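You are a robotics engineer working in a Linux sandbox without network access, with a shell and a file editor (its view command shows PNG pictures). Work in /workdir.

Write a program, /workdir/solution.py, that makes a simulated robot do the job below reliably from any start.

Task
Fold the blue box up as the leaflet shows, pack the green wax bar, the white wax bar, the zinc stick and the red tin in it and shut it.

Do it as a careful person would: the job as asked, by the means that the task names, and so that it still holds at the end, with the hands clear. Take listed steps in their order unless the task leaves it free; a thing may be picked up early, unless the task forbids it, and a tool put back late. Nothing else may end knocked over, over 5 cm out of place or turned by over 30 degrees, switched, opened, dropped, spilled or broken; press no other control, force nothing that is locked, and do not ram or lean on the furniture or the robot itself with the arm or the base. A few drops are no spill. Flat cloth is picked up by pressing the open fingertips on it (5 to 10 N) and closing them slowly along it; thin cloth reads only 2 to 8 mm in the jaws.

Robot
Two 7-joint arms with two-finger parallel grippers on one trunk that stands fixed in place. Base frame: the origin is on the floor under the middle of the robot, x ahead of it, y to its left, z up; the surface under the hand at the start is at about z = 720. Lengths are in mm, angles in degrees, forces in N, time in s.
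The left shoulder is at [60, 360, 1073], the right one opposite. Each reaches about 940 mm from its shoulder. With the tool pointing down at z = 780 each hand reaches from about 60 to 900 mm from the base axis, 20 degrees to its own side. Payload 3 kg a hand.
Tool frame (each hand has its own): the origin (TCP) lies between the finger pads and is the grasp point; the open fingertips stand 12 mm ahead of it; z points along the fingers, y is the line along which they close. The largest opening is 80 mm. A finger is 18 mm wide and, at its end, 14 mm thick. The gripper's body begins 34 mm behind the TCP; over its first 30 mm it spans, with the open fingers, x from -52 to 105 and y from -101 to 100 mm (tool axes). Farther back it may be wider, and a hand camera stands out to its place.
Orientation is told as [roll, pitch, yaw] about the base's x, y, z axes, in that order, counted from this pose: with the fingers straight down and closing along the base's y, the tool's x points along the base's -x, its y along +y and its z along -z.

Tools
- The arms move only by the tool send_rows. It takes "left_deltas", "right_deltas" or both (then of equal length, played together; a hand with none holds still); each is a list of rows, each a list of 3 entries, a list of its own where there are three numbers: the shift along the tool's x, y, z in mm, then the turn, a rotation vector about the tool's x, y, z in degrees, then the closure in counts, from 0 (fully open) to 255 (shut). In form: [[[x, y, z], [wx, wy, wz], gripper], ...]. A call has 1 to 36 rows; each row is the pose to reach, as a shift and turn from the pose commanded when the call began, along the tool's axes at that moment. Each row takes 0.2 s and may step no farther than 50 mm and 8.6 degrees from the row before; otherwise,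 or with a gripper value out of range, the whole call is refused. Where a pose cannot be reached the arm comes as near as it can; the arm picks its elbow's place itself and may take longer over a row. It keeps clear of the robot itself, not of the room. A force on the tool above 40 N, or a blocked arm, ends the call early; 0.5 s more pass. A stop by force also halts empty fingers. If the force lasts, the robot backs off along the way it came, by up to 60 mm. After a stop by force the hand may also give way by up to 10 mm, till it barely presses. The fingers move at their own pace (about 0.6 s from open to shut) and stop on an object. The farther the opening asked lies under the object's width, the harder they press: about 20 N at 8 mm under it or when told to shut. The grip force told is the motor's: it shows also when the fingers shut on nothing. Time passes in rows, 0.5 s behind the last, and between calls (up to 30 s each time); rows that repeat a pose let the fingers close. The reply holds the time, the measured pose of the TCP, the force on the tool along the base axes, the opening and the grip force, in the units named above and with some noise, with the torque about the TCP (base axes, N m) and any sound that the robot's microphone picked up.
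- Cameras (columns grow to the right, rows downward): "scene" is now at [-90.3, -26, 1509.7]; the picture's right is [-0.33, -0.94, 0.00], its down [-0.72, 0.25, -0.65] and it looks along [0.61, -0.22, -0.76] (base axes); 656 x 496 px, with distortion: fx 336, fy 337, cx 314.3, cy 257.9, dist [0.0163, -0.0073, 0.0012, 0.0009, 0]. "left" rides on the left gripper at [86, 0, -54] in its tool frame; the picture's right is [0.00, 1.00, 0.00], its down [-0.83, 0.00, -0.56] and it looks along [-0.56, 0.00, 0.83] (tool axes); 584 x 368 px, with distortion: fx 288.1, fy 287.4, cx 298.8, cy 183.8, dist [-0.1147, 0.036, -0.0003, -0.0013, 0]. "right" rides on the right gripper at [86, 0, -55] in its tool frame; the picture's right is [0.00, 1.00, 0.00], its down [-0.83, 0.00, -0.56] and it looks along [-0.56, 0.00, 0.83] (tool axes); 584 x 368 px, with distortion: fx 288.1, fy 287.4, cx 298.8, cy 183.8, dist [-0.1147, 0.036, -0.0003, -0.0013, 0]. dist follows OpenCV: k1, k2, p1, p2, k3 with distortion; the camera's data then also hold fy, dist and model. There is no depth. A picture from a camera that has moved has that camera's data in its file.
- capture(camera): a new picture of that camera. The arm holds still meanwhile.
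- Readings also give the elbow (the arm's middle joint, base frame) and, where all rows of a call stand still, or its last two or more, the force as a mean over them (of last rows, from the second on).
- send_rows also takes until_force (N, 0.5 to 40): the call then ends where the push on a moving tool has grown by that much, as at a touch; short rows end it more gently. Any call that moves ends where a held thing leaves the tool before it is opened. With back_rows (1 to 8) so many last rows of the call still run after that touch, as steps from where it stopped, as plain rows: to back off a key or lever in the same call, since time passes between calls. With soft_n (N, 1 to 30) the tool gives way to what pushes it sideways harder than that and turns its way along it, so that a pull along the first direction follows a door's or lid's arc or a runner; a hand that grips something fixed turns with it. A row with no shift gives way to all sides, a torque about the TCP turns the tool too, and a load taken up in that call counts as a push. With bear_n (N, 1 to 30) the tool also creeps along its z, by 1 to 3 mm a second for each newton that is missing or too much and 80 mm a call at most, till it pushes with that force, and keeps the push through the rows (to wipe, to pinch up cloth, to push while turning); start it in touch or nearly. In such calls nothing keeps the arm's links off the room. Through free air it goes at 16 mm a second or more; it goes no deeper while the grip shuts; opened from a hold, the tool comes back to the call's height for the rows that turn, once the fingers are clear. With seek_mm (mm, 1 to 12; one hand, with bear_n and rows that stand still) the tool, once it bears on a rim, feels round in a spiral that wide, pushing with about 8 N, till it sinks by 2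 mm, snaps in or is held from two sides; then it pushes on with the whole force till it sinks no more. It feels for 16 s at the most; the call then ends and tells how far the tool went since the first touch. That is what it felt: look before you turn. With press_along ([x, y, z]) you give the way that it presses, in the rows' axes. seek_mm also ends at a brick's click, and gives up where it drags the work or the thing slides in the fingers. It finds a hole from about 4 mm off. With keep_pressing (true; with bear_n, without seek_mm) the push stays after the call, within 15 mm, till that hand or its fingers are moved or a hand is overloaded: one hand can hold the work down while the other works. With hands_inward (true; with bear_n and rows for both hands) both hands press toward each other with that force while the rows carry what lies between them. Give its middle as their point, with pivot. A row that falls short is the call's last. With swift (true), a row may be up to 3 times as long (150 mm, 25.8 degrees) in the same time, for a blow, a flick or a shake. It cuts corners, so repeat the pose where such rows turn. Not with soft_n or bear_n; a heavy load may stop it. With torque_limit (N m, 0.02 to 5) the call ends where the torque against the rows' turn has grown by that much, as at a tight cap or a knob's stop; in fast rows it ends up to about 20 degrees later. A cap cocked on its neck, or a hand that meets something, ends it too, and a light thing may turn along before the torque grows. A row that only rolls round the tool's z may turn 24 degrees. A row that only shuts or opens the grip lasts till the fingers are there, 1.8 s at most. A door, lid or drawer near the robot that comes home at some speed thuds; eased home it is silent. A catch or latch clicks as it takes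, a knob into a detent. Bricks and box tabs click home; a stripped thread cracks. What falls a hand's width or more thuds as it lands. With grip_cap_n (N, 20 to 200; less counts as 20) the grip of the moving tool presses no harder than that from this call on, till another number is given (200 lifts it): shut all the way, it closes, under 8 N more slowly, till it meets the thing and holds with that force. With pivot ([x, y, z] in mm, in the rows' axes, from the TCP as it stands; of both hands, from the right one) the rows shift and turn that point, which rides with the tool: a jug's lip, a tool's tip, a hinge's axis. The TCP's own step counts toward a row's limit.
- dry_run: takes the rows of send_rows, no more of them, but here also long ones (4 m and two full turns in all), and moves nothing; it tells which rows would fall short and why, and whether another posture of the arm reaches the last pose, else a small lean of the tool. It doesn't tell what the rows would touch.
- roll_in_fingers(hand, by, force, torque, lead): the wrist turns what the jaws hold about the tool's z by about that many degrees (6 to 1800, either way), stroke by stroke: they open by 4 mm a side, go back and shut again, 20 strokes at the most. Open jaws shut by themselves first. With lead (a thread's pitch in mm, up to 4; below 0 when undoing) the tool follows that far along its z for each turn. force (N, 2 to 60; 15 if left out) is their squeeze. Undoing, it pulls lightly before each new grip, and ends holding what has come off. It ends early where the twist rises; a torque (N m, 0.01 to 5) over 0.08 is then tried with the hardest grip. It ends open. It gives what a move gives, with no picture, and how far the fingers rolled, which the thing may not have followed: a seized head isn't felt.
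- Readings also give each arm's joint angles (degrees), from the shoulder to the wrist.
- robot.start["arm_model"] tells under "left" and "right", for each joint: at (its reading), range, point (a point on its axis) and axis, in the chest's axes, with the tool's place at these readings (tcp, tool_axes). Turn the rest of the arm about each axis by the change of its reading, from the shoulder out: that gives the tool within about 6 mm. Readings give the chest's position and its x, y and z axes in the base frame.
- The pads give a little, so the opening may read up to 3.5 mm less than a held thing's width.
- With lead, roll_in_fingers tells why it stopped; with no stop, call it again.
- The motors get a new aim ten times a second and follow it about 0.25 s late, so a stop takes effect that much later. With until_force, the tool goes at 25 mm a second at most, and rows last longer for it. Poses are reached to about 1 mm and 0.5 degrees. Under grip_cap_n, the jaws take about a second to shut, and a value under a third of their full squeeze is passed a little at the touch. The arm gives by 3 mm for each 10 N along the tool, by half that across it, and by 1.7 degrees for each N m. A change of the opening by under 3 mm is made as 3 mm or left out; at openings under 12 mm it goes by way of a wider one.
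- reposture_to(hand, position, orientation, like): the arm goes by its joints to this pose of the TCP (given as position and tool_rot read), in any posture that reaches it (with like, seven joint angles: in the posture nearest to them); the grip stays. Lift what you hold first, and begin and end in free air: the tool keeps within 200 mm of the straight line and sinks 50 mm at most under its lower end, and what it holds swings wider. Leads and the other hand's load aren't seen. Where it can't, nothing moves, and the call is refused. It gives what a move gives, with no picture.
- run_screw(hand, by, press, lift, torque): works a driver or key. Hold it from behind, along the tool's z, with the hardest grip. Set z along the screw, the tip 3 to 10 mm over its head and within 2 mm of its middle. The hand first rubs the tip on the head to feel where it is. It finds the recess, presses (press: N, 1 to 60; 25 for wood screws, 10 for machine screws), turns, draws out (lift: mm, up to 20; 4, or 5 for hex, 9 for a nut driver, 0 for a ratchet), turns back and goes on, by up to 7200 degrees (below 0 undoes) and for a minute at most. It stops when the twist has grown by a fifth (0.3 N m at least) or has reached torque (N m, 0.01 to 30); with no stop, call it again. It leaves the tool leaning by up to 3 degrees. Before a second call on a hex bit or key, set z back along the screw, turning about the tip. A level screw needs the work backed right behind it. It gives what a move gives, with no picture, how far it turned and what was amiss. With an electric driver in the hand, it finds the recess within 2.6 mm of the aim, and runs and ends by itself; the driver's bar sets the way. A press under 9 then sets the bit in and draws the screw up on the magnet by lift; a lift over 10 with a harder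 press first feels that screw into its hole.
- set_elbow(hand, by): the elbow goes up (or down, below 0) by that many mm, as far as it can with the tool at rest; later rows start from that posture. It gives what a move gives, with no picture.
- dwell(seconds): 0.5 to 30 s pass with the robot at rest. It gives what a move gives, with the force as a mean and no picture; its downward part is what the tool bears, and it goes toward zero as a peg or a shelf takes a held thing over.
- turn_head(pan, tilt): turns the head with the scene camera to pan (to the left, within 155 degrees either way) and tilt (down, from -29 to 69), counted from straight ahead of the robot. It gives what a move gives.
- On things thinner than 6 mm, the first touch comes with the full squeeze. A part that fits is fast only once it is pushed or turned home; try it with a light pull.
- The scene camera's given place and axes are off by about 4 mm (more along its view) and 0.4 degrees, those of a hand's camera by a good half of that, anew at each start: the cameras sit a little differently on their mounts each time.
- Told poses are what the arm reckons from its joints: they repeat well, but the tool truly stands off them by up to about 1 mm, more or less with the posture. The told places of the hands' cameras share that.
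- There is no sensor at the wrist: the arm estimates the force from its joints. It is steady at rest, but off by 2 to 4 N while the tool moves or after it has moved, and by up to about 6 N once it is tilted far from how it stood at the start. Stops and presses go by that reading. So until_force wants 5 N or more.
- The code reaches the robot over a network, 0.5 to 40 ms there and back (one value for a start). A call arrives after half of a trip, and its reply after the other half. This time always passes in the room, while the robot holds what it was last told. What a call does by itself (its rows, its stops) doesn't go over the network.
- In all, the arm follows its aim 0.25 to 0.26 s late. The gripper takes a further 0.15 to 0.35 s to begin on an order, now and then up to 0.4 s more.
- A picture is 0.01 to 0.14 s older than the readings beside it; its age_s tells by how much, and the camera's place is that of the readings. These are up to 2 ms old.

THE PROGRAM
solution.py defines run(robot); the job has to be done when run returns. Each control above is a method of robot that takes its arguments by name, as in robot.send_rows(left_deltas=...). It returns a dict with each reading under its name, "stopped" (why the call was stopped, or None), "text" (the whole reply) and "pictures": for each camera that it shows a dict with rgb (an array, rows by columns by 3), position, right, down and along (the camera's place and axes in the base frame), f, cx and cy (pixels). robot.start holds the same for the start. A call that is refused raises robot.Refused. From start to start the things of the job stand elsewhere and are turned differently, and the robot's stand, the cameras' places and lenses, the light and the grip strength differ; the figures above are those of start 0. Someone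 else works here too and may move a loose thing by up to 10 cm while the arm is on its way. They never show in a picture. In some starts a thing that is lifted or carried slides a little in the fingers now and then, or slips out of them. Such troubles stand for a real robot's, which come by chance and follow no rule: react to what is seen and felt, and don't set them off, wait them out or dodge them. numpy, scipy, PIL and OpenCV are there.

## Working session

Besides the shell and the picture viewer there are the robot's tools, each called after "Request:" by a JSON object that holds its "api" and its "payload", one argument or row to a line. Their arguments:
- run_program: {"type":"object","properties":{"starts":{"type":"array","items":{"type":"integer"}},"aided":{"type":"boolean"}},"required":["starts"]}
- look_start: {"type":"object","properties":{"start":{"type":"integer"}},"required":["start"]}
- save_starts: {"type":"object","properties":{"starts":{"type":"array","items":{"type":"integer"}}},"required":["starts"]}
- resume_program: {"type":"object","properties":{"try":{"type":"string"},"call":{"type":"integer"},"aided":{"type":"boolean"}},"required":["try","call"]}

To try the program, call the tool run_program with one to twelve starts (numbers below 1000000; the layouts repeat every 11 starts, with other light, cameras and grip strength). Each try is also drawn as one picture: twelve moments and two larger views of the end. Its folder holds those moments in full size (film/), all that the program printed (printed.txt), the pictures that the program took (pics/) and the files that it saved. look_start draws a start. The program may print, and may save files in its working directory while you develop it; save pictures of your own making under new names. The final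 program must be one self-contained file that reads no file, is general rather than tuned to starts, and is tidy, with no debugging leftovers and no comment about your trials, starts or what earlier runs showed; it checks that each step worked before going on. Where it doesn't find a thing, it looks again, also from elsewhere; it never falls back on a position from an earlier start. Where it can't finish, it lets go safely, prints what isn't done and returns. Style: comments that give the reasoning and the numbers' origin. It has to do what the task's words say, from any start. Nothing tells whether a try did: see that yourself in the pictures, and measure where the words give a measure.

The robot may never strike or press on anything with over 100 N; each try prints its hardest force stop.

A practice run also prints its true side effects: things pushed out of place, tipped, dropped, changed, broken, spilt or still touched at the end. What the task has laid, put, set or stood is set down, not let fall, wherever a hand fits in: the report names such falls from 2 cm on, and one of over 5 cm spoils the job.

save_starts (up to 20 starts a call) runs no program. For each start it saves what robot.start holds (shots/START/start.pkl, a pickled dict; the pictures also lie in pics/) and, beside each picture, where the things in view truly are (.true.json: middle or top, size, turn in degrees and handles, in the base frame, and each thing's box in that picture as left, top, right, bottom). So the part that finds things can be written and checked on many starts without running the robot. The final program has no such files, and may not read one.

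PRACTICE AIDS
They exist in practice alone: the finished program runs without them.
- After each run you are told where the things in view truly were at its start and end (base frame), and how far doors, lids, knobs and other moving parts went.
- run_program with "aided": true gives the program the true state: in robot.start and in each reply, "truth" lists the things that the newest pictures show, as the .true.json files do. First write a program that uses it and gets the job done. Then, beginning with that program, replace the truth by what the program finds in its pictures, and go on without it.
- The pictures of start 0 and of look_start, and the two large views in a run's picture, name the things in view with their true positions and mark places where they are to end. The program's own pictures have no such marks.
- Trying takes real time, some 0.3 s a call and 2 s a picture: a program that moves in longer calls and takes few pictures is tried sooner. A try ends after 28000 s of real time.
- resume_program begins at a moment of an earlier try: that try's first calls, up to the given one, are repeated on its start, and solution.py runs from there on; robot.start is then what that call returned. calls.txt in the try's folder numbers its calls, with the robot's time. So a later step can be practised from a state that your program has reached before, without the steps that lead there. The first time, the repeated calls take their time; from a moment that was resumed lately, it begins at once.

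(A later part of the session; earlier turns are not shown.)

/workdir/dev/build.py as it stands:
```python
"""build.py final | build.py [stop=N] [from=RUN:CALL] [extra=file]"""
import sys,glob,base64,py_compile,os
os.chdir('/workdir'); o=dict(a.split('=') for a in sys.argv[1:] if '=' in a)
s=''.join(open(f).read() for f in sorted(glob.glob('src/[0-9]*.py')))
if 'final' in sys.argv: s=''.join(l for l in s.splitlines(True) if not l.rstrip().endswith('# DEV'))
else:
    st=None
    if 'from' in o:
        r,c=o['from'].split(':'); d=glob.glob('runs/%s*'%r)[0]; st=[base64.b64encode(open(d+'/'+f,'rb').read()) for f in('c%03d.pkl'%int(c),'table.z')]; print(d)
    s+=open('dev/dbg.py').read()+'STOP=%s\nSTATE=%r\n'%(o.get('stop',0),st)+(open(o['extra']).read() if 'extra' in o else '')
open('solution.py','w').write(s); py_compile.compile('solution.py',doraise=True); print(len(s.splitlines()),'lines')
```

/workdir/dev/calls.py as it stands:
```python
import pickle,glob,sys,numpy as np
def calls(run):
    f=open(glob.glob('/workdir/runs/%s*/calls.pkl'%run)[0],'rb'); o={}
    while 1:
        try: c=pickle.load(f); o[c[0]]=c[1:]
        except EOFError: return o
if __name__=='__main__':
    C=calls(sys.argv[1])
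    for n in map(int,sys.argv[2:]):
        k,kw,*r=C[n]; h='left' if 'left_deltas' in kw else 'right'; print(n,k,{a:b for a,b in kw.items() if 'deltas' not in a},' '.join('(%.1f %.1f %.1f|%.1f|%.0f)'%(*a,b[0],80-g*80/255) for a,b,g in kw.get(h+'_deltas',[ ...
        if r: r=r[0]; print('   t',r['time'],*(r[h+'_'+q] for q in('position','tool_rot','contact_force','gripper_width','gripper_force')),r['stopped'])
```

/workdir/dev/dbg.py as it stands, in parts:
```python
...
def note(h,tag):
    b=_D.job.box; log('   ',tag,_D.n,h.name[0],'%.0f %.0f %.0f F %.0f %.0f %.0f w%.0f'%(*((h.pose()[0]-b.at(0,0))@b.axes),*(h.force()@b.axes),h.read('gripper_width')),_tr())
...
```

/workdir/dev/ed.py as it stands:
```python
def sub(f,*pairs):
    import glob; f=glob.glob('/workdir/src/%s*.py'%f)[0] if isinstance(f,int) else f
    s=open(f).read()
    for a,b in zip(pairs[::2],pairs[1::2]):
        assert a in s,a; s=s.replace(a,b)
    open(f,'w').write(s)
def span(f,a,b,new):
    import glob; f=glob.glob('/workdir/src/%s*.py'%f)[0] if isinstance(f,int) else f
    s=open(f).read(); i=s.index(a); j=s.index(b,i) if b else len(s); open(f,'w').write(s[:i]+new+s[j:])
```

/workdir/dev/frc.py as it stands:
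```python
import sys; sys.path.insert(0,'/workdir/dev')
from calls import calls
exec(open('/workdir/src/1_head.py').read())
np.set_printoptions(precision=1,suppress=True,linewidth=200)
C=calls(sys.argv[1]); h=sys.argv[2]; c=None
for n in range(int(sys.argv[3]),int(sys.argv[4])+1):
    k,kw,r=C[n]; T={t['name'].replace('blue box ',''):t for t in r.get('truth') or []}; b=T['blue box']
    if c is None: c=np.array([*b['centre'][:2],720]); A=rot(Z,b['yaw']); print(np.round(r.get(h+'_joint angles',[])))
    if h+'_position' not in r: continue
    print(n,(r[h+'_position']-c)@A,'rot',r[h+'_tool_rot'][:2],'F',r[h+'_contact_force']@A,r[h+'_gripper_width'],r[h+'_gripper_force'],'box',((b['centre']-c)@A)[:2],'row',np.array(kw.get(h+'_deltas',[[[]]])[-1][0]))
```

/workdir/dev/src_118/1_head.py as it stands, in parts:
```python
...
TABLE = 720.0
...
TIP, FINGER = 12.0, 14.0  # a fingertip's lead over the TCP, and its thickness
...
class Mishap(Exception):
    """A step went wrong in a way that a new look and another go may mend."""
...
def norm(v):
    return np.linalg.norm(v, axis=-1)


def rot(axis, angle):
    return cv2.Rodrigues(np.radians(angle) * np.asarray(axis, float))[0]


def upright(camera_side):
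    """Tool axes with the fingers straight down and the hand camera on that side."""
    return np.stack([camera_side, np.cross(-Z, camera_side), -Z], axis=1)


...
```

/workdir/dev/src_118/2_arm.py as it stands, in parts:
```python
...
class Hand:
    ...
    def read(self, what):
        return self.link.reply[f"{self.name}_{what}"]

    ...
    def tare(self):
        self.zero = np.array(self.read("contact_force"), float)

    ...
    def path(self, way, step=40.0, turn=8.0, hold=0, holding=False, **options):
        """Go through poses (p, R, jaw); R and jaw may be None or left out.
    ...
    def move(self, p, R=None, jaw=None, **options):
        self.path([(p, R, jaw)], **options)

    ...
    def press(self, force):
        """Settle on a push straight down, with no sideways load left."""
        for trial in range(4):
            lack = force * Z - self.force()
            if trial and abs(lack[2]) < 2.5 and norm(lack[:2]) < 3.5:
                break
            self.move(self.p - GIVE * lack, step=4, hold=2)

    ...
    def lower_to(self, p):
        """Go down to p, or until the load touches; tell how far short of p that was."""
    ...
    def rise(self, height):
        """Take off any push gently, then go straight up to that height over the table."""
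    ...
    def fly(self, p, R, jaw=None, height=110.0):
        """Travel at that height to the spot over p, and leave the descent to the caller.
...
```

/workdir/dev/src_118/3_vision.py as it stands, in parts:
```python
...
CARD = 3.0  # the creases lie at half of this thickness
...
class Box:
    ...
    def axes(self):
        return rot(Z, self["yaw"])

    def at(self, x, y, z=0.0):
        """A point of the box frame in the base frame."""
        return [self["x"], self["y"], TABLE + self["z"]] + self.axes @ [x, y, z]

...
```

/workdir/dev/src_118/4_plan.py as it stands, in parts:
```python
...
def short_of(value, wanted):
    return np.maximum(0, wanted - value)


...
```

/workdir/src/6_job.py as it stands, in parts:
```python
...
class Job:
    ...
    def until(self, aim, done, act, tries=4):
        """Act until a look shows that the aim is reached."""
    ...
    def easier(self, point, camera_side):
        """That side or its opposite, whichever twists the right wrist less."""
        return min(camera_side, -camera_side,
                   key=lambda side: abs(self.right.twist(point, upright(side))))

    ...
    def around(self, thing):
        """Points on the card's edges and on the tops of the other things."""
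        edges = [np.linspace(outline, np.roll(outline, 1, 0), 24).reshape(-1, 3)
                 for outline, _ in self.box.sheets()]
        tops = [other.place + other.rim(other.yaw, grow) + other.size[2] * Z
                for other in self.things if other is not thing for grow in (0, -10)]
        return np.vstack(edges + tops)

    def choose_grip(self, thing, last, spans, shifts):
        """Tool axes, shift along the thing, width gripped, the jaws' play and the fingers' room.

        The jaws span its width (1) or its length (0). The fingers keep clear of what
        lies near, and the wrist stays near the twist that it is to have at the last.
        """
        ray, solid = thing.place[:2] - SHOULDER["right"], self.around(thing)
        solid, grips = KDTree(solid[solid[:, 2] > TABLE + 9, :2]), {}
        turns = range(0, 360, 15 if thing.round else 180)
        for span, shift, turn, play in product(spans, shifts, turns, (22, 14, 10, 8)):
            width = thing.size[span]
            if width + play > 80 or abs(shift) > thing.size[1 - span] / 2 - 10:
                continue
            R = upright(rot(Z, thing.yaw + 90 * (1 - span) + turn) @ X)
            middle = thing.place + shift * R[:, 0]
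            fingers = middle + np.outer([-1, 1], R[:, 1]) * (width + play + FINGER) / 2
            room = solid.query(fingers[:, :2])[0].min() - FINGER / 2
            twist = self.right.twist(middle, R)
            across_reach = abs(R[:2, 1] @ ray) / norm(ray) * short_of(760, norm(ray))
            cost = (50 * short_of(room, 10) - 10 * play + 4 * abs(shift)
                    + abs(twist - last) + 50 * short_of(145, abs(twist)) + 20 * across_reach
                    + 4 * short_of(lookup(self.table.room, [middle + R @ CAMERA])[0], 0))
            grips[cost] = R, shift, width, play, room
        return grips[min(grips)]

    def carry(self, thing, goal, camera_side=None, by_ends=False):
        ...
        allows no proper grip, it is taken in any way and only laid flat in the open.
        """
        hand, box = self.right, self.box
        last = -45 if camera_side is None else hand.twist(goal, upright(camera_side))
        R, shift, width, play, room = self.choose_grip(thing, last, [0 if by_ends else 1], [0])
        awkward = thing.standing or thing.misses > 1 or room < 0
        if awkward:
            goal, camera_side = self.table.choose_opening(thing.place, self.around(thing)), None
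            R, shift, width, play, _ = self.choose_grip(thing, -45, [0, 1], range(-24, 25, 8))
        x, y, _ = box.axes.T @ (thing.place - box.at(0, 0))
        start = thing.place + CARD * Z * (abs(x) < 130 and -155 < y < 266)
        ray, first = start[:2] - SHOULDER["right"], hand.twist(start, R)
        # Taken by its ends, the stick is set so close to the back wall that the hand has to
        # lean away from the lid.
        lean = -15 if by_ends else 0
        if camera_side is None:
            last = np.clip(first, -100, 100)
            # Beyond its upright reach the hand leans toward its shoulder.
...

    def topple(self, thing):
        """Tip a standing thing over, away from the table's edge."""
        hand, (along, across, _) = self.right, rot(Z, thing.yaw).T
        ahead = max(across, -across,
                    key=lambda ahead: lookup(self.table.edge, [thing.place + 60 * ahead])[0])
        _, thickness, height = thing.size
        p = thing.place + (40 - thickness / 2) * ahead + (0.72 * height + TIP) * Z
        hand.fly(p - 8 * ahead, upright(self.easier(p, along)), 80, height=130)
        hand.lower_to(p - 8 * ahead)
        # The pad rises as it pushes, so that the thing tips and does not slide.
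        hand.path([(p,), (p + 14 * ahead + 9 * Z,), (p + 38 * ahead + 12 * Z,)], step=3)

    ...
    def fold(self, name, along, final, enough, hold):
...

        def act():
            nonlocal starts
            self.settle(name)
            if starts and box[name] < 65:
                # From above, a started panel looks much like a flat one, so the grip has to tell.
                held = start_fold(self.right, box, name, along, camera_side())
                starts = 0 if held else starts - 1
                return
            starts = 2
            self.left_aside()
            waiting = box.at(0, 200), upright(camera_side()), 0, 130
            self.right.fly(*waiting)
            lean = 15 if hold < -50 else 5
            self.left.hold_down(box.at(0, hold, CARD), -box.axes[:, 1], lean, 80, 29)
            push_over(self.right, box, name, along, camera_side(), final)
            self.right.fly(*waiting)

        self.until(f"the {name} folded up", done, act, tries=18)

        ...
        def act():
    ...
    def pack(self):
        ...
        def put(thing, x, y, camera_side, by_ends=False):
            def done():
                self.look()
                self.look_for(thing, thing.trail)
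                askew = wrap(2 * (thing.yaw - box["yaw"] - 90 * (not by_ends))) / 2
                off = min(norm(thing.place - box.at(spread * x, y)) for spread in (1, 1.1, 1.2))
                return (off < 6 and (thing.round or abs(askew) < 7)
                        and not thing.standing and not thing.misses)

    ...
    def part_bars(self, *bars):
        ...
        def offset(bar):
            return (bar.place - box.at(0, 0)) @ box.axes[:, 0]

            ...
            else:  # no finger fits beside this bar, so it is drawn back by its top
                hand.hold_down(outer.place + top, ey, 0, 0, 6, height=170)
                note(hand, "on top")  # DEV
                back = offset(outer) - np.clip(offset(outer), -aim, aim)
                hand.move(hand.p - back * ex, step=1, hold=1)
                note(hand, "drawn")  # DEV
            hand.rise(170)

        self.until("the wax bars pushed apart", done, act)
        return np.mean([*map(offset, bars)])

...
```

```bash
cd /workdir; python3 - <<'E'
exec(open('dev/ed.py').read())
sub(6,
'''            fingers = middle + np.outer([-1, 1], R[:, 1]) * (width + play + FINGER) / 2
''','''            sweep = [k * (width + FINGER + gap) / 2 for k in (-1, 1) for gap in (0, play)]
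            fingers = middle + np.outer(sweep, R[:, 1])
''',
'''            R, shift, width, play, _ = self.choose_grip(thing, -45, [0, 1], range(-24, 25, 8))
''','''            R, shift, width, play, room = self.choose_grip(thing, -45, [0, 1], range(-24, 25, 8))
            if room < 0 and not thing.standing and self.slide(thing, self.way_out(thing)):
                return
''',
'''    def topple(self, thing):
''','''    def way_out(self, thing):
        """The short shift that takes a thing clearest of what hems it in."""
        solid = self.around(thing)
        solid = KDTree(solid[solid[:, 2] > TABLE + 9, :2])
        rim = thing.place + thing.rim(thing.yaw, 0)

        def crowding(shift):
            passed = np.vstack([rim + k * shift for k in (0.3, 0.6, 1)])
            return short_of(solid.query(passed[:, :2])[0], 25).sum()

        return min((rot(Z, turn) @ [18, 0, 0] for turn in range(0, 360, 15)), key=crowding)

    def slide(self, thing, shift):
        """Draw a thing along by its top, unless it lies up on something; tell whether it went."""
        hand, top = self.right, thing.place + (thing.size[2] + TIP) * Z
        hand.fly(top, upright(self.easier(top, self.box.axes[:, 1])), 0, height=170)
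        hand.move(top + 50 * Z, hold=2)
        hand.tare()
        low = hand.lower_to(top) < CARD + 4
        if low:
            hand.press(6)
            note(hand, "on top")  # DEV
            hand.move(hand.p + shift, step=1.5, hold=1)
            note(hand, "drawn %s" % shift)  # DEV
            thing.place = thing.place + shift
        hand.rise(170)
        return low

    def topple(self, thing):
''',
'''            off = min(norm(thing.place - box.at(spread * x, y)) for spread in (1, 1.1, 1.2))
''','''            # A bar may as well lie nearer its wall, since both are shifted afterwards.
            off = min(norm(thing.place - box.at(k * x, y)) for k in np.linspace(1, 1.6, 7))
''')
span(6,'''        def act():
            ex, ey, _ = box.axes.T
            outer''','''        self.until("the wax bars pushed apart", done, act)''','''        def act():
            ex, ey, _ = box.axes.T
            for bar in bars:
                if abs(offset(bar)) > most:
                    self.slide(bar, (aim * np.sign(offset(bar)) - offset(bar)) * ex)
                    return
            # The shut fingers push slowly; opening the jaws instead would fling the bars.
            gap, reach = (bars[0].place + bars[1].place) / 2 + 27 * Z, aim - 24 - FINGER
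            hand.fly(gap, upright(ey), 0, height=170)
            hand.move(gap + 25 * Z)
            if hand.lower_to(gap) > 4:
                raise Mishap("the fingers did not get between the wax bars")
            for x in (-reach, reach, 0):
                hand.move(box.at(x, -11, 27), step=2, hold=1)
                note(hand, "part")  # DEV
            hand.rise(170)

''')
E
grep -n -A12 "def rim" src/3_vision.py; grep -n -A4 "def short_of" src/*.py; python3 dev/build.py from=118_start250:594
```

```text
259:    def rim(self, yaw, grow=0.0):
260-        """Points around the top, counted from its middle and pushed out by that much."""
261-        angles = np.arange(0, 360, 4)
262-        rays = np.stack([cos(angles), sin(angles), 0 * angles], axis=1)
263-        if not self.round:
264-            rays /= abs(rays).max(axis=1, keepdims=True)
265-        return rays * (self.size / 2 + grow) @ rot(Z, yaw).T
266-
267-    def own_colour(self, picture):
268-        red, green, blue = picture.shares()
269-        if self.colour == "green":
270-            return ramp(green - np.maximum(red, blue), 0.015, 0.05)
271-        if self.colour == "yellow":  # the wooden floor is redder
src/4_plan.py:44:def short_of(value, wanted):
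src/4_plan.py-45-    return np.maximum(0, wanted - value)
src/4_plan.py-46-
src/4_plan.py-47-
src/4_plan.py-48-BLANK = np.vstack([lattice((-130, 130, 20), (-116, 220, 24)),
runs/118_start250Traceback (most recent call last):
    code = loader.source_to_code(source_bytes, dfile or file,
                                 _optimize=optimize)
  File "<frozen importlib._bootstrap_external>", line 1087, in source_to_code
  File "<frozen importlib._bootstrap>", line 488, in _call_with_frames_removed
  File "solution.py", line 1690
    return (off < 6 and (thing.round or abs(askew) < 7)
IndentationError: unexpected indent

During handling of the above exception, another exception occurred:

Traceback (most recent call last):
  File "/workdir/dev/build.py", line 11, in <module>
    open('solution.py','w').write(s); py_compile.compile('solution.py',doraise=True); print(len(s.splitlines()),'lines')
                                      ~~~~~~~~~~~~~~~~~~^^^^^^^^^^^^^^^^^^^^^^^^^^^^
py_compile.PyCompileError: Sorry: IndentationError: unexpected indent (solution.py, line 1690)
```

Request:
{"api": "resume_program", "payload": {
  "try": "118_start250",
  "call": 594,
  "aided": true
}}

```text
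start 250: the program crashed; ended at 1126 s after 0 calls; force stops 0; side effects: none; picture: runs/120_start250/film.png
truly, at the start (base frame, mm): blue box middle [637.0, -303.0, 721.0], turned -91.0 degrees; green wax bar middle [463.0, -51.0, 732.0], turned 23.0 degrees; blue box inside top [639.0, -303.0, 723.0], turned -91.0 degrees; white wax bar middle [595.0, -18.0, 732.0], turned -58.0 degrees; zinc stick middle [639.0, -587.0, 733.0], turned 74.0 degrees; red tin middle [644.0, -488.0, 731.0], turned 134.0 degrees; blue box left front ear middle [550.0, -191.0, 721.0], turned to 0.0 degrees (shut 90.0, open 0.0); blue box left side middle [640.0, -192.0, 721.0], turned to 0.0 degrees (shut 90.0, open 0.0); blue box right front ear middle [545.0, -412.0, 721.0], turned to 0.0 degrees (shut 90.0, open 0.0); leaflet middle [820.0, 121.0, 853.0], turned -78.0 degrees; blue box left back ear middle [728.0, -194.0, 721.0], turned to 0.0 degrees (shut 90.0, open 0.0); blue box inner wall middle [503.0, -301.0, 721.0], turned to 0.0 degrees (shut 90.0, open 0.0); blue box wall top middle [526.0, -301.0, 721.0], turned to -0.0 degrees (shut 90.0, open 0.0); blue box front wall middle [548.0, -301.0, 721.0], turned to -0.0 degrees (shut 90.0, open 0.0); blue box right side middle [635.0, -414.0, 721.0], turned to 0.0 degrees (shut 90.0, open 0.0); blue box left lid wing middle [814.0, -206.0, 721.0], turned to 0.0 degrees (shut 90.0, open 0.0)
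truly, at the end (base frame, mm): blue box middle [541.0, -206.0, 721.0], turned -165.0 degrees; green wax bar middle [597.0, -181.0, 735.0], turned -75.0 degrees; blue box inside top [542.0, -207.0, 723.0], turned -165.0 degrees; white wax bar middle [488.0, -210.0, 735.0], turned -75.0 degrees; zinc stick middle [502.0, 127.0, 733.0], turned 173.0 degrees; red tin middle [402.0, 119.0, 731.0], turned -159.0 degrees; blue box lid flap middle [594.0, -398.0, 837.0], turned to 64.7 degrees (shut 90.0, open 0.0); blue box left lid wing middle [662.0, -323.0, 797.0], turned to 94.3 degrees (shut 90.0, open 0.0); blue box lid middle [581.0, -352.0, 784.0], turned to -0.2 degrees (shut 90.0, open 0.0); blue box left back ear middle [625.0, -249.0, 741.0], turned to 93.9 degrees (shut 90.0, open 0.0); blue box right lid wing middle [495.0, -368.0, 797.0], turned to 89.8 degrees (shut 90.0, open 0.0); blue box left side middle [630.0, -182.0, 741.0], turned to 89.8 degrees (shut 90.0, open 0.0); blue box wall top middle [524.0, -142.0, 761.0], turned to 88.0 degrees (shut 90.0, open 0.0); blue box back wall middle [564.0, -287.0, 733.0], turned to 37.3 degrees (shut 90.0, open 0.0); blue box right back ear middle [491.0, -287.0, 741.0], turned to 91.9 degrees (shut 90.0, open 0.0); blue box inner wall middle [525.0, -146.0, 742.0], turned to 90.9 degrees (shut 90.0, open 0.0)
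truly, parts that move: blue box left front ear turns from 90 (shut) to 0 (open) degrees: 0 at the start, 0 to 0 on the way, 0 at the end; blue box left side turns from 90 (shut) to 0 (open) degrees: 0 at the start, 0 to 89.8 on the way, 89.8 at the end; blue box right front ear turns from 90 (shut) to 0 (open) degrees: 0 at the start, 0 to 0 on the way, 0 at the end; blue box left back ear turns from 90 (shut) to 0 (open) degrees: 0 at the start, 0 to 93.9 on the way, 93.9 at the end; blue box inner wall turns from 90 (shut) to 0 (open) degrees: 0 at the start, 0 to 90.9 on the way, 90.9 at the end; blue box wall top turns from 90 (shut) to 0 (open) degrees: -0 at the start, -0 to 88 on the way, 88 at the end; blue box front wall turns from 90 (shut) to 0 (open) degrees: -0 at the start, -0 to -0 on the way, -0 at the end; blue box right side turns from 90 (shut) to 0 (open) degrees: 0 at the start, 0 to 0 on the way, 0 at the end
Traceback (most recent call last):
  File "solution.py", line 1690
    return (off < 6 and (thing.round or abs(askew) < 7)
IndentationError: unexpected indent
```

```bash
cd /workdir; python3 - <<'E'
exec(open('dev/ed.py').read())
sub(6,'''afterwards.
            off = min''','''afterwards.
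                off = min''')
E
grep -n -B4 -A4 "afterwards" src/6_job.py; python3 dev/build.py from=118_start250:594
```

```text
578-            def done():
579-                self.look()
580-                self.look_for(thing, thing.trail)
581-                askew = wrap(2 * (thing.yaw - box["yaw"] - 90 * (not by_ends))) / 2
582:                # A bar may as well lie nearer its wall, since both are shifted afterwards.
583-                off = min(norm(thing.place - box.at(k * x, y)) for k in np.linspace(1, 1.6, 7))
584-                return (off < 6 and (thing.round or abs(askew) < 7)
585-                        and not thing.standing and not thing.misses)
586-
runs/118_start250
1858 lines
```

Request:
{"api": "resume_program", "payload": {
  "try": "118_start250",
  "call": 594,
  "aided": true
}}

```text
start 250: the program ran to its end; ended at 1292 s after 93 calls; force stops 0; side effects: none; picture: runs/121_start250/film.png
truly, at the start (base frame, mm): blue box middle [637.0, -303.0, 721.0], turned -91.0 degrees; green wax bar middle [463.0, -51.0, 732.0], turned 23.0 degrees; blue box inside top [639.0, -303.0, 723.0], turned -91.0 degrees; white wax bar middle [595.0, -18.0, 732.0], turned -58.0 degrees; zinc stick middle [639.0, -587.0, 733.0], turned 74.0 degrees; red tin middle [644.0, -488.0, 731.0], turned 134.0 degrees; blue box left front ear middle [550.0, -191.0, 721.0], turned to 0.0 degrees (shut 90.0, open 0.0); blue box left side middle [640.0, -192.0, 721.0], turned to 0.0 degrees (shut 90.0, open 0.0); blue box right front ear middle [545.0, -412.0, 721.0], turned to 0.0 degrees (shut 90.0, open 0.0); leaflet middle [820.0, 121.0, 853.0], turned -78.0 degrees; blue box left back ear middle [728.0, -194.0, 721.0],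 turned to 0.0 degrees (shut 90.0, open 0.0); blue box inner wall middle [503.0, -301.0, 721.0], turned to 0.0 degrees (shut 90.0, open 0.0); blue box wall top middle [526.0, -301.0, 721.0], turned to -0.0 degrees (shut 90.0, open 0.0); blue box front wall middle [548.0, -301.0, 721.0], turned to -0.0 degrees (shut 90.0, open 0.0); blue box right side middle [635.0, -414.0, 721.0], turned to 0.0 degrees (shut 90.0, open 0.0); blue box left lid wing middle [814.0, -206.0, 721.0], turned to 0.0 degrees (shut 90.0, open 0.0)
truly, at the end (base frame, mm): blue box inside top [544.0, -208.0, 723.0], turned -165.0 degrees; blue box lid middle [545.0, -213.0, 760.0], turned to 93.2 degrees (shut 90.0, open 0.0); blue box back wall middle [561.0, -274.0, 741.0], turned to 86.9 degrees (shut 90.0, open 0.0); blue box left lid wing middle [627.0, -188.0, 746.0], turned to 94.3 degrees (shut 90.0, open 0.0); blue box left side middle [632.0, -182.0, 741.0], turned to 89.8 degrees (shut 90.0, open 0.0); blue box wall top middle [526.0, -142.0, 761.0], turned to 88.0 degrees (shut 90.0, open 0.0); blue box lid flap middle [528.0, -150.0, 745.0], turned to 86.0 degrees (shut 90.0, open 0.0); blue box inner wall middle [527.0, -146.0, 742.0], turned to 90.9 degrees (shut 90.0, open 0.0); blue box right lid wing middle [460.0, -233.0, 746.0], turned to 89.8 degrees (shut 90.0, open 0.0); blue box front wall middle [525.0, -139.0, 741.0], turned to 89.2 degrees (shut 90.0, open 0.0); blue box right side middle [455.0, -230.0, 741.0], turned to 89.0 degrees (shut 90.0, open 0.0)
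truly, parts that move: blue box left front ear turns from 90 (shut) to 0 (open) degrees: 0 at the start, 0 to 0 on the way, 0 at the end; blue box left side turns from 90 (shut) to 0 (open) degrees: 0 at the start, 0 to 89.8 on the way, 89.8 at the end; blue box right front ear turns from 90 (shut) to 0 (open) degrees: 0 at the start, 0 to 0 on the way, 0 at the end; blue box left back ear turns from 90 (shut) to 0 (open) degrees: 0 at the start, 0 to 93.9 on the way, 90.5 at the end; blue box inner wall turns from 90 (shut) to 0 (open) degrees: 0 at the start, 0 to 90.9 on the way, 90.9 at the end; blue box wall top turns from 90 (shut) to 0 (open) degrees: -0 at the start, -0 to 88 on the way, 88 at the end; blue box front wall turns from 90 (shut) to 0 (open) degrees: -0 at the start, -0 to 89.4 on the way, 89.2 at the end; blue box right side turns from 90 (shut) to 0 (open) degrees: 0 at the start, 0 to 89 on the way, 89 at the end
The box is folded, packed and shut.
```

```bash
cd /workdir; cat runs/121_start250/log.txt | cut -c1-170 | head -90
```

```text
##### pack the four things call 594 t1126
look 596 a0.95 ERR[ 2.   0.3 -0.1] Sl92 Sr89 FEl91 FEr84 F87 T85 I96 BEl98 BEr96 B37 Wl95 Wr90 fl65 | [541 -206 -165] Sl90 T88 I91 BEl94 BEr92 B37 Wl94 Wr90 fl65
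green 598 0.67 (-60 -11)
look 600 a0.94 ERR[ 2.8  0.2 -0.2] | 
white 602 0.57 (55 -10)
look 604 a0.95 ERR[ 2.2  0.4 -0. ] | 
green 606 0.67 (-59 -11)
white 608 0.57 (55 -9)
== the wax bars pushed apart t1141
   ! 612 row 11 (right): the force changed
    on top 613 r -59 -11 39 F -1 -1 5 w0  Sr89 F89
    drawn [-5.9 -1.6  0. ] 614 r -54 -12 39 F -4 -2 2 w0 
look 618 a0.95 | 
green 620 0.66 (-54 -12)
white 622 0.58 (55 -11)
look 624 a0.94 | 
zinc  626 0.64 (-45 -332)
== the zinc stick packed t1167
carry zinc stick  [70. 27. 26.] 0 70.0 10 [ 555.3 -250.6  723. ]
grip 68.4 16.4
   ! 633 row 11 (right): the force changed
set zinc stick short 0.3 68.4
look 639 a0.94 | 
zinc  641 0.64 (-1 47)
look 643 a0.94 ERR[ 2.4 -0.6 -0.2] | 
red t 645 0.36 (55 -350)
== the red tin packed t1200
carry red tin  [48. 48. 22.] 0 48.0 22 [ 541.3 -195.   723. ]
grip 46.4 16.8
set red tin short 0.0 46.4
look 659 a0.94 | 
red t 661 0.40 (-0 -10)
##### shut the lid call 661 t1229
look 664 a0.94 ERR[ 0.7 -2.5 -0.2] Wl91 fl69 | 
== the lid shut t1234
    shut49 670 r -22 226 97 F -1 -1 -2 w80 [543 -209 -165]
    shut78 671 r -22 160 131 F -3 -0 -1 w80  B73 L6
    shut106 672 r -22 93 127 F -2 1 1 w80  B91 L16
    shut135 673 r -22 59 89 F -3 -1 3 w80  L45
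    shut164 674 r -22 45 52 F -3 -2 1 w80  L73
    tuck 677 l 21 -69 54 F 1 -7 3 w80  L71 fl98
    171 678 r -22 41 49 F -2 1 1 w80  B88 L83
    180 681 r -22 36 42 F -2 -1 0 w80 [543 -206 -165] L93 fl86
look 687 a0.69 B86 L89 |  BEl90
```

```bash
cd /workdir; grep -n -A75 "##### roll the front" runs/118_start206/log.txt | cut -c1-150; python3 dev/build.py from=118_start250:571
```

```text
76:##### roll the front wall over call 273 t534
77-look 275 a0.99 | 
78-== the front wall rolled over and locked t536
79-    bite 283 l -1 -110 14 F 2 -5 28 w75 [539 -204 -165]
80-    lifted 1 287 l -1 -101 28 F 0 -5 24 w69  T24 I15
81-look 295 a0.96 I19 | [536 -201 -165]
82-== the front wall rolled over and locked t582
83-    roll 306 l 0 -165 15 F -1 1 -1 w0  T9 I3
84-    roll 307 l 0 -164 14 F 1 -3 0 w0 
85-    roll 308 l -0 -163 14 F 0 -6 0 w0 
86-   ! 309 row 7 (left): the force passed its limit at 40 N
87-MISHAP stopped in row 7 (left hand): the force on the tool passed its limit a | go < roll_front_wall
88-look 321 a0.98 | [539 -210 -165]
89-== the front wall rolled over and locked t622
90-    roll 330 l 0 -165 14 F 1 -1 -1 w0 
91-    roll 331 l 0 -164 15 F 0 -3 -0 w0 
92-    roll 332 l 0 -163 15 F 1 -5 -0 w0  T11
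93-   ! 333 row 9 (left): the force passed its limit at 42 N
94-MISHAP stopped in row 9 (left hand): the force on the tool passed its limit a | go < roll_front_wall
95-look 345 a0.98 | [544 -222 -165]
96-== the front wall rolled over and locked t660
97-== the box to where both arms reach it t660
98-    towed 351 r -92 0 44 F 0 1 -2 w2 [540 -200 -166]
99-look 356 a0.97 | 
100-    roll 365 l -0 -165 15 F -1 1 0 w0 
101-    roll 366 l -0 -164 14 F 1 -2 -0 w0 
102-    roll 367 l -0 -163 14 F 2 -5 0 w0 
103-   ! 368 row 9 (left): the force passed its limit at 68 N
104-MISHAP stopped in row 9 (left hand): the force on the tool passed its limit a | go < roll_front_wall
105-look 380 a0.98 | [544 -212 -166]
106-== the front wall rolled over and locked t719
107-    roll 389 l 0 -166 15 F -1 -1 0 w0 
108-    roll 390 l -0 -164 14 F -1 -4 1 w0 
109-    roll 391 l 0 -155 35 F 0 -4 5 w0  F14 T18 I9
110-    roll 392 l 0 -134 57 F -1 -6 4 w0  F32 T26 I14
111-    roll 393 l 0 -85 72 F -2 -3 7 w0  F70 T35
112-    roll 394 l -0 -100 59 F -1 -0 4 w35  FEl89 F79 T25 I9
113-    roll 395 l 0 -81 54 F -3 -4 3 w35  FEl92 FEr92 F91 T33 I12
114-    roll 396 l -0 -72 54 F -1 -6 5 w35  Sl89 FEl112 FEr107 T46
115-    roll 397 l -0 -65 52 F -4 -3 6 w35  FEl107 FEr105 T65
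116-    roll 401 l -0 -59 49 F 1 -2 8 w35 [546 -216 -166] Sr88 FEl91 FEr98 T82
117-    roll 402 l -0 -57 44 F -1 -1 6 w32  Sr91 FEr95 T97 I15
118-    roll 403 l -0 -53 39 F -1 0 8 w32  I25
119-    roll 404 l -0 -52 31 F -2 2 5 w32  I35
120-    roll 405 l -1 -54 24 F -2 -1 6 w33 [545 -212 -166] FEr92 I42
121-    roll 406 l 0 -58 24 F -1 1 1 w24  I54
122-    roll 407 l 0 -62 25 F 0 1 0 w20  FEr89 F88 I61
123-    roll 408 l -0 -64 25 F -0 2 2 w20 [544 -209 -166]
124-    roll 409 l -0 -66 26 F 0 1 3 w20 
125-    roll 410 l -1 -64 25 F 2 -5 15 w20  FEl93 FEr93 F91 T80 I82
126-    roll 411 l -2 -66 25 F -1 -1 5 w10 [546 -212 -166] Sr88 FEl90 FEr90 T73 I107
127-    roll 412 l -0 -66 25 F -1 -0 2 w9 [545 -213 -166] tilt4
128-    roll 413 l -1 -64 24 F -0 -2 11 w11 [546 -213 -166] T79 I102
129-    roll 414 l -1 -65 24 F -1 -0 5 w10 
130-    roll 415 l -0 -66 24 F -1 0 1 w9 [545 -213 -166] tilt4 T77 I104
131-   ! 416 heard: click, click
132-    roll 416 l -1 -65 23 F 3 -2 9 w11 [545 -213 -166] T79 I101
133-    roll 417 l -0 -65 23 F -2 1 2 w9 
134-    roll 418 l 0 -66 22 F -2 1 1 w60 
135-look 424 a1.00 Sr89 F88 T85 I96 | 
136-== the front wall rolled over and locked t790
137-    wall top 432 l -0 -67 54 F 1 -1 24 w79  T88 I91
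138-look 437 a1.00 | 
139-##### fold the back ears in call 437 t812
140-look 439 a1.00 | 
141-== the back ears folded in t813
142-    wall top 445 l -1 -68 57 F 2 -2 22 w79 
143-    ear 452 r -70 50 38 F 1 2 -0 w0  BEl158
144-    ear 462 r 69 50 38 F -1 1 -1 w0  BEr158
145-look 472 a0.98 BEl96 BEr96 |  BEl93 BEr94
146-##### fold the wings, the flap and the back wall call 472 t884
147-look 474 a0.98 Wr-3 | 
148-== the right lid wing folded up t886
149-    bite 481 r 78 160 14 F 6 -0 26 w74 
150-    lifted 1 485 r 72 160 24 F 7 -1 24 w69  Wr38
151-look 493 a0.96 Wr12 | [543 -213 -166]
runs/118_start250
1858 lines
```

Request:
{"api": "resume_program", "payload": {
  "try": "118_start250",
  "call": 571,
  "aided": true
}}

```text
start 250: the program ran to its end; ended at 1265 s after 94 calls; force stops 0; side effects: none; picture: runs/122_start250/film.png
truly, at the start (base frame, mm): blue box middle [637.0, -303.0, 721.0], turned -91.0 degrees; green wax bar middle [463.0, -51.0, 732.0], turned 23.0 degrees; blue box inside top [639.0, -303.0, 723.0], turned -91.0 degrees; white wax bar middle [595.0, -18.0, 732.0], turned -58.0 degrees; zinc stick middle [639.0, -587.0, 733.0], turned 74.0 degrees; red tin middle [644.0, -488.0, 731.0], turned 134.0 degrees; blue box left front ear middle [550.0, -191.0, 721.0], turned to 0.0 degrees (shut 90.0, open 0.0); blue box left side middle [640.0, -192.0, 721.0], turned to 0.0 degrees (shut 90.0, open 0.0); blue box right front ear middle [545.0, -412.0, 721.0], turned to 0.0 degrees (shut 90.0, open 0.0); leaflet middle [820.0, 121.0, 853.0], turned -78.0 degrees; blue box left back ear middle [728.0, -194.0, 721.0], turned to 0.0 degrees (shut 90.0, open 0.0); blue box inner wall middle [503.0, -301.0,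 721.0], turned to 0.0 degrees (shut 90.0, open 0.0); blue box wall top middle [526.0, -301.0, 721.0], turned to -0.0 degrees (shut 90.0, open 0.0); blue box front wall middle [548.0, -301.0, 721.0], turned to -0.0 degrees (shut 90.0, open 0.0); blue box right side middle [635.0, -414.0, 721.0], turned to 0.0 degrees (shut 90.0, open 0.0); blue box left lid wing middle [814.0, -206.0, 721.0], turned to 0.0 degrees (shut 90.0, open 0.0)
truly, at the end (base frame, mm): blue box middle [542.0, -205.0, 721.0], turned -165.0 degrees; green wax bar middle [592.0, -182.0, 735.0], turned -76.0 degrees; blue box inside top [542.0, -207.0, 723.0], turned -165.0 degrees; white wax bar middle [491.0, -210.0, 735.0], turned -75.0 degrees; blue box lid middle [544.0, -212.0, 760.0], turned to 93.3 degrees (shut 90.0, open 0.0); blue box left back ear middle [626.0, -250.0, 741.0], turned to 89.8 degrees (shut 90.0, open 0.0); blue box back wall middle [561.0, -273.0, 741.0], turned to 86.8 degrees (shut 90.0, open 0.0); blue box left lid wing middle [626.0, -187.0, 746.0], turned to 94.3 degrees (shut 90.0, open 0.0); blue box left side middle [630.0, -181.0, 741.0], turned to 89.8 degrees (shut 90.0, open 0.0); blue box wall top middle [524.0, -142.0, 761.0], turned to 88.1 degrees (shut 90.0, open 0.0); blue box lid flap middle [527.0, -150.0, 745.0], turned to 86.0 degrees (shut 90.0, open 0.0); blue box right back ear middle [492.0, -287.0, 741.0], turned to 89.9 degrees (shut 90.0, open 0.0); blue box inner wall middle [525.0, -145.0, 742.0], turned to 90.9 degrees (shut 90.0, open 0.0); blue box left front ear middle [589.0, -124.0, 741.0], turned to 89.5 degrees (shut 90.0, open 0.0); blue box right lid wing middle [459.0, -233.0, 746.0], turned to 89.8 degrees (shut 90.0,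 open 0.0); blue box front wall middle [524.0, -139.0, 741.0], turned to 89.2 degrees (shut 90.0, open 0.0)
truly, parts that move: blue box left front ear turns from 90 (shut) to 0 (open) degrees: 0 at the start, -53.7 to 155.2 on the way, 89.5 at the end; blue box left side turns from 90 (shut) to 0 (open) degrees: 0 at the start, 0 to 155.2 on the way, 89.8 at the end; blue box right front ear turns from 90 (shut) to 0 (open) degrees: 0 at the start, -21.6 to 145 on the way, 89.5 at the end; blue box left back ear turns from 90 (shut) to 0 (open) degrees: 0 at the start, -54.2 to 159 on the way, 89.8 at the end; blue box inner wall turns from 90 (shut) to 0 (open) degrees: 0 at the start, -0.5 to 109.2 on the way, 90.9 at the end; blue box wall top turns from 90 (shut) to 0 (open) degrees: -0 at the start, -0 to 98.7 on the way, 88.1 at the end; blue box front wall turns from 90 (shut) to 0 (open) degrees: -0 at the start, -0.1 to 91.7 on the way, 89.2 at the end; blue box right side turns from 90 (shut) to 0 (open) degrees: 0 at the start, 0 to 145.5 on the way, 89 at the end
The box is folded, packed and shut.
```

```bash
cd /workdir; cat runs/122_start250/log.txt | cut -c1-170 | head -36; python3 dev/bars.py 122
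```

```text
##### pack the four things call 571 t1097
look 573 a0.96 ERR[ 2.1 -0.  -0.1] Sl93 Sr89 FEl91 FEr84 F87 T85 I96 BEl98 BEr96 B37 Wl95 Wr90 fl66 | [541 -206 -165] Sl90 T88 I91 BEl94 BEr92 B37 Wl94 Wr90 fl65
green 575 0.65 (-41 -11)
look 577 a0.95 ERR[ 2.1 -0.5  0. ] | 
white 579 0.58 (41 -10)
look 581 a0.94 ERR[ 2.8  0.3 -0.1] | 
green 583 0.65 (-42 -11)
white 585 0.57 (43 -10)
== the wax bars pushed apart t1112
    part 590 r -14 -11 27 F -2 1 3 w0  Sr89 FEl90 FEr90 F89
    part 591 r 15 -11 27 F -4 0 -1 w0 
    part 592 r 0 -12 27 F -0 -1 -2 w0 
look 596 a0.95 | 
green 598 0.66 (-55 -10)
white 600 0.57 (51 -9)
look 602 a0.95 ERR[ 2.3  0.1 -0.1] | 
zinc  604 0.64 (-45 -332)
== the zinc stick packed t1141
carry zinc stick  [70. 27. 26.] 0 70.0 10 [ 555.2 -250.4  723. ]
grip 68.4 17.3
   ! 611 row 11 (right): the force changed
set zinc stick short 0.1 68.4
look 617 a0.95 ERR[ 2.1  0.5 -0. ] | 
zinc  619 0.65 (-0 45)
look 621 a0.94 ERR[ 2.   0.8 -0.1] | 
red t 623 0.35 (52 -349)
== the red tin packed t1173
carry red tin  [48. 48. 22.] 0 48.0 22 [ 542.3 -194.   723. ]
grip 46.4 16.5
set red tin short 0.0 46.4
look 637 a0.94 | 
red t 639 0.39 (-3 -11)
##### shut the lid call 639 t1202
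look 642 a0.95 ERR[2.7 0.1 0. ] | 
== the lid shut t1207
    shut49 648 r -22 226 97 F -3 3 -0 w80 [542 -208 -165]
122_start250 -165 [94.3, 89.8] -43/40 -55/40 -55/50
```

```bash
cd /workdir; python3 dev/frc.py 118_start206 left 304 311; python3 dev/frc.py 118_start206 left 364 369;  python3 dev/frc.py 118_start206 left 388 392; python3 dev/calls.py 118_start206 309 368 391; python3 - <<'E'
import sys; sys.path.insert(0,'/workdir/dev')
from calls import calls
C=calls('118_start206')
for n in (308,309,333,368):
    print(n,C[n][2]['text'][:1100]); print([(t['name'][9:],t['now']) for t in C[n][2]['truth'] if 'now' in t])
E
grep -h "roll_front_wall" runs/*/log.txt | grep MISHAP | sort | uniq -c | sort -rn | head -20
```

```text
[ 18.  29.  23. 122. -18.  28.  69.]
304 [   0.8 -175.4  110.1] rot [-4.2, -0.1] F [-0.  -0.4  0.4] 0.0 26.6 box [0. 0.] row []
305 [   1.  -175.2   15. ] rot [-4.2, 0.0] F [ 0.5 -1.2  0.8] 0.0 26.7 box [0. 0.] row [ 0.   6.6 94.7]
306 [   1.1 -164.6   14.7] rot [-4.2, 0.0] F [-0.2 -0.1  0.1] 0.0 26.5 box [0. 0.] row [ -0.  -11.    0.8]
307 [   1.  -163.5   14.5] rot [-4.1, 0.0] F [ 1.  -4.3  0.8] 0.0 26.4 box [0. 0.] row [ 0.  -2.6  0.2]
308 [   0.7 -162.6   14.4] rot [-4.0, 0.0] F [ 0.7 -7.3  1.3] 0.0 26.2 box [0. 0.] row [-0.  -1.3  0.1]
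309 [   0.7 -158.1   28.4] rot [-22.6, -0.2] F [-0.6 -2.5 -0.1] 0.0 0.0 box [-0.6  5.3] row [  0.   -9.5 -18. ]
310 [   0.7 -158.1   28.5] rot [-22.6, -0.2] F [-0.2 -1.1  0.5] 0.0 0.1 box [0.1 8.2] row []
311 [   0.9 -157.8   28.5] rot [-22.6, -0.2] F [-0.2 -1.   0.5] 0.0 0.0 box [0.1 8.2] row []
[ 23.  42.  16. 117. -23.  20.  71.]
364 [   0.9 -175.5   14.4] rot [-4.1, 0.0] F [ 0.4 -0.9  1.4] 0.0 0.0 box [0. 0.] row [ 0.   6.6 94.7]
365 [   0.6 -165.    15.2] rot [-4.1, 0.0] F [-0.2  0.6  1.4] 0.0 0.0 box [0. 0.] row [  0.  -11.    0.8]
366 [   0.4 -163.6   14.3] rot [-4.0, 0.0] F [ 0.9 -2.9  1. ] 0.0 0.1 box [0.2 1. ] row [ 0.  -2.8  0.2]
367 [   0.5 -163.    13.7] rot [-3.9, 0.1] F [ 2.5 -6.1  1.7] 0.0 0.1 box [0.2 1. ] row [-0.  -1.6  0.1]
368 [  -0.  -154.3   34. ] rot [-26.0, -0.1] F [-1.1 -1.   0. ] 0.0 0.0 box [-0.7  5.3] row [  0.   -9.5 -18. ]
369 [   0.3 -154.3   33.8] rot [-26.0, 0.0] F [ 0.4 -0.8  1.4] 0.0 0.1 box [-1.   8.5] row []
[ 24.  43.  16. 115. -24.  22.  71.]
388 [   0.6 -175.8   14.8] rot [-4.0, 0.0] F [ 0.9 -0.4  0. ] 0.0 0.1 box [0. 0.] row [-0.   6.6 94.7]
389 [   0.1 -165.4   15.1] rot [-4.0, 0.0] F [-0.3 -1.1  0.5] 0.0 0.0 box [0. 0.] row [ -0.  -11.    0.8]
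390 [  -0.2 -164.1   14.2] rot [-3.9, 0.0] F [-0.3 -4.9  1.1] 0.0 0.0 box [0. 0.] row [ 0.  -2.1  0.1]
391 [   0.1 -155.3   35. ] rot [-26.9, 0.0] F [ 1.1 -4.   5.1] 0.0 0.2 box [0. 0.] row [ -0.   -9.5 -18. ]
392 [   0.1 -134.    57.2] rot [-37.1, -0.1] F [ 0.3 -6.4  3.9] 0.0 0.1 box [-1.   0.2] row [  0.  -30.1  -9.7]
309 send_rows {} (0.0 -0.5 -1.9|3.5|0) (0.0 -0.9 -3.8|7.0|0) (0.0 -2.0 -6.6|11.0|0) (0.0 -3.0 -9.3|15.0|0) (0.0 -5.2 -12.2|18.0|0) (0.0 -7.3 -15.1|21.0|0) (0.0 -9.5 -18.0|24.0|0) (0.0 -9.5 -18.0|24.0|0)
   t 605.5 [494.4, -48.5, 748.4] [-22.6, -0.2, 14.9] [-0.1, 2.6, -0.1] 0.0 0.0 stopped in row 7 (left hand): the force on the tool passed its limit at 40 N (the readings are from after the stop); the commanded pose is now the measured one
368 send_rows {} (-0.0 -0.5 -1.9|3.5|0) (0.0 -0.9 -3.8|7.0|0) (0.0 -1.6 -5.6|9.7|0) (0.0 -2.3 -7.5|12.3|0) (0.0 -3.0 -9.3|15.0|0) (0.0 -5.2 -12.2|18.0|0) (0.0 -7.3 -15.1|21.0|0) (0.0 -9.5 -18.0|24.0|0) (0.0 -9.5 -18.0|24.0|0)
   t 702.0 [502.7, -50.3, 754.0] [-26.0, -0.1, 14.2] [0.8, 1.2, 0.0] 0.0 0.0 stopped in row 9 (left hand): the force on the tool passed its limit at 68 N (the readings are from after the stop); the commanded pose is now the measured one
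391 send_rows {} (-0.0 -0.5 -1.9|3.5|0) (0.0 -0.9 -3.8|7.0|0) (-0.0 -2.0 -6.6|11.0|0) (-0.0 -3.0 -9.3|15.0|0) (-0.0 -5.2 -12.2|18.0|0) (-0.0 -7.3 -15.1|21.0|0) (-0.0 -9.5 -18.0|24.0|0) (-0.0 -9.5 -18.0|24.0|0)
   t 737.9 [506.3, -61.3, 755.0] [-26.9, 0.0, 14.1] [-2.0, 3.6, 5.1] 0.0 0.2 None
308 time: 603.6
left_position: [493.2, -44.1, 734.4]
left_tool_rot: [-4.0, 0.0, 14.9]
left_contact_force: [-2.6, 6.9, 1.3]
left_mean force: [-2.76, 7.03, 1.46]
left_torque: [-0.04, -0.24, -0.15]
left_gripper_width: 0.0
left_gripper_force: 26.2
left_joint angles: [24.8, 42.6, 15.8, 115.7, -22.9, 21.2, 72.4]
left_elbow: [298.2, 225.1, 1251.9]
right_position: [547.0, -240.1, 737.0]
right_tool_rot: [-0.1, -15.5, 104.9]
right_contact_force: [-1.8, 0.0, 28.5]
right_mean force: [-1.85, -0.02, 28.62]
right_torque: [-0.5, 0.1, -0.01]
right_gripper_width: 49.6
right_gripper_force: 0.0
right_joint angles: [-24.1, 38.9, 30.2, 132.1, -11.4, 17.2, -93.0]
right_elbow: [309.1, -425.9, 1273.9]
left joints allow a turn about the tool's z of: [310.0, -100.0]
chest position: [-0.6, 0.5, 1073.1]
chest axes: [[1.0, 0.0, 0.0006], [0.0, 1.0, -0.0004], [-0.0006, 0.0004, 1.0]]
head pan, tilt: [-16.3, 49.9]
stops so far: 1, the hardest at 40 N
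[('inner wall', 2.6), ('back wall', 0.0), ('wall top', 8.7), ('front wall', -0.0), ('left side', 90.9), ('right side', 84.9), ('right back ear', -3.4), ('left back ear', -22.5), ('left front ear', 86.3), ('right front ear', 87.4)]
309 time: 605.5
left_position: [494.4, -48.5, 748.4]
left_tool_rot: [-22.6, -0.2, 14.9]
left_contact_force: [-0.1, 2.6, -0.1]
left_torque: [-0.09, -0.13, 0.03]
left_gripper_width: 0.0
left_gripper_force: 0.0
left_joint angles: [14.6, 44.0, 22.2, 123.8, -22.9, -1.9, 66.7]
left_elbow: [318.0, 261.1, 1247.0]
right_position: [547.4, -240.6, 738.0]
right_tool_rot: [-0.1, -15.4, 104.9]
right_contact_force: [-0.1, -2.9, 5.0]
right_torque: [-0.2, 0.03, 0.01]
right_gripper_width: 49.9
right_gripper_force: 0.1
right_joint angles: [-24.1, 38.6, 30.3, 132.1, -11.4, 17.3, -92.9]
right_elbow: [307.9, -425.1, 1275.0]
left joints allow a turn about the tool's z of: [310.0, -130.0]
chest position: [0.0, 0.1, 1073.0]
chest axes: [[1.0, 0.0, 0.0], [0.0, 1.0, -0.0001], [0.0, 0.0001, 1.0]]
head pan, tilt: [-16.3, 49.9]
stops so far: 2, the hardest at 40 N
stopped in row 7 (left hand): the force on the tool passed its limit at 40 N (the readings are from after the stop); the commanded pose is now the measured one
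[('inner wall', 6.2), ('back wall', 1.4), ('wall top', 13.7), ('front wall', 5.5), ('left side', 90.9), ('right side', 84.9), ('right back ear', -3.4), ('left back ear', -22.5), ('left front ear', 86.3), ('right front ear', 87.4)]
333 time: 643.1
left_position: [499.8, -61.8, 756.4]
left_tool_rot: [-27.3, 0.0, 14.9]
left_contact_force: [0.5, 0.8, 1.6]
left_torque: [0.1, -0.06, -0.12]
left_gripper_width: 0.0
left_gripper_force: 0.0
left_joint angles: [11.6, 45.9, 25.3, 123.0, -23.6, -5.2, 65.6]
left_elbow: [325.9, 269.1, 1239.0]
right_position: [551.3, -248.1, 738.5]
right_tool_rot: [-0.1, -15.5, 105.0]
right_contact_force: [-1.0, 0.8, 7.1]
right_torque: [-0.51, -0.13, -0.1]
right_gripper_width: 49.9
right_gripper_force: 0.1
right_joint angles: [-25.1, 38.8, 30.4, 131.6, -11.4, 18.0, -93.9]
right_elbow: [307.2, -430.0, 1275.0]
left joints allow a turn about the tool's z of: [310.0, -130.0]
chest position: [-0.1, 0.3, 1073.0]
chest axes: [[1.0, -0.0001, 0.0001], [0.0001, 1.0, -0.0003], [-0.0001, 0.0003, 1.0]]
head pan, tilt: [-16.2, 49.9]
stops so far: 3, the hardest at 42 N
stopped in row 9 (left hand): the force on the tool passed its limit at 42 N (the readings are from after the stop); the commanded pose is now the measured one
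[('inner wall', 8.0), ('wall top', 15.9), ('back wall', 2.9), ('front wall', 7.9), ('left side', 90.9), ('right side', 84.9), ('right back ear', -3.4), ('left back ear', -22.5), ('left front ear', 86.3), ('right front ear', 87.4)]
368 time: 702.0
left_position: [502.7, -50.3, 754.0]
left_tool_rot: [-26.0, -0.1, 14.2]
left_contact_force: [0.8, 1.2, 0.0]
left_torque: [0.06, -0.28, -0.12]
left_gripper_width: 0.0
left_gripper_force: 0.0
left_joint angles: [10.4, 45.5, 25.6, 123.5, -22.8, -3.9, 63.4]
left_elbow: [327.1, 274.8, 1241.0]
right_position: [550.7, -239.5, 738.2]
right_tool_rot: [-0.1, -15.7, 104.2]
right_contact_force: [-3.0, -1.3, 8.3]
right_torque: [-0.33, -0.11, 0.01]
right_gripper_width: 49.9
right_gripper_force: 0.2
right_joint angles: [-24.4, 39.1, 30.6, 131.5, -11.4, 17.5, -92.3]
right_elbow: [309.0, -427.0, 1274.0]
left joints allow a turn about the tool's z of: [310.0, -130.0]
chest position: [-0.2, 0.1, 1073.0]
chest axes: [[1.0, 0.0, 0.0002], [0.0, 1.0, -0.0001], [-0.0002, 0.0001, 1.0]]
head pan, tilt: [-16.3, 49.9]
stops so far: 4, the hardest at 68 N
stopped in row 9 (left hand): the force on the tool passed its limit at 68 N (the readings are from after the stop); the commanded pose is now the measured one
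[('inner wall', 7.0), ('wall top', 14.9), ('back wall', 2.1), ('front wall', 8.6), ('left side', 89.8), ('right side', 84.9), ('right back ear', -3.4), ('left back ear', -22.5), ('left front ear', 86.2), ('right front ear', 87.3)]
      3 MISHAP the inner wall jams on its way down | roll_front_wall
      2 MISHAP stopped in row 9 (left hand): the force on the tool passed its limit a | go < roll_front_wall
      2 MISHAP stopped in row 2 (left hand): the force on the tool passed its limit a | rise < roll_front_wall
      1 MISHAP stopped in row 7 (left hand): the force on the tool passed its limit a | go < roll_front_wall
      1 MISHAP stopped in row 5 (right hand): the force on the tool passed its limit  | hold_down < roll_front_wall
```

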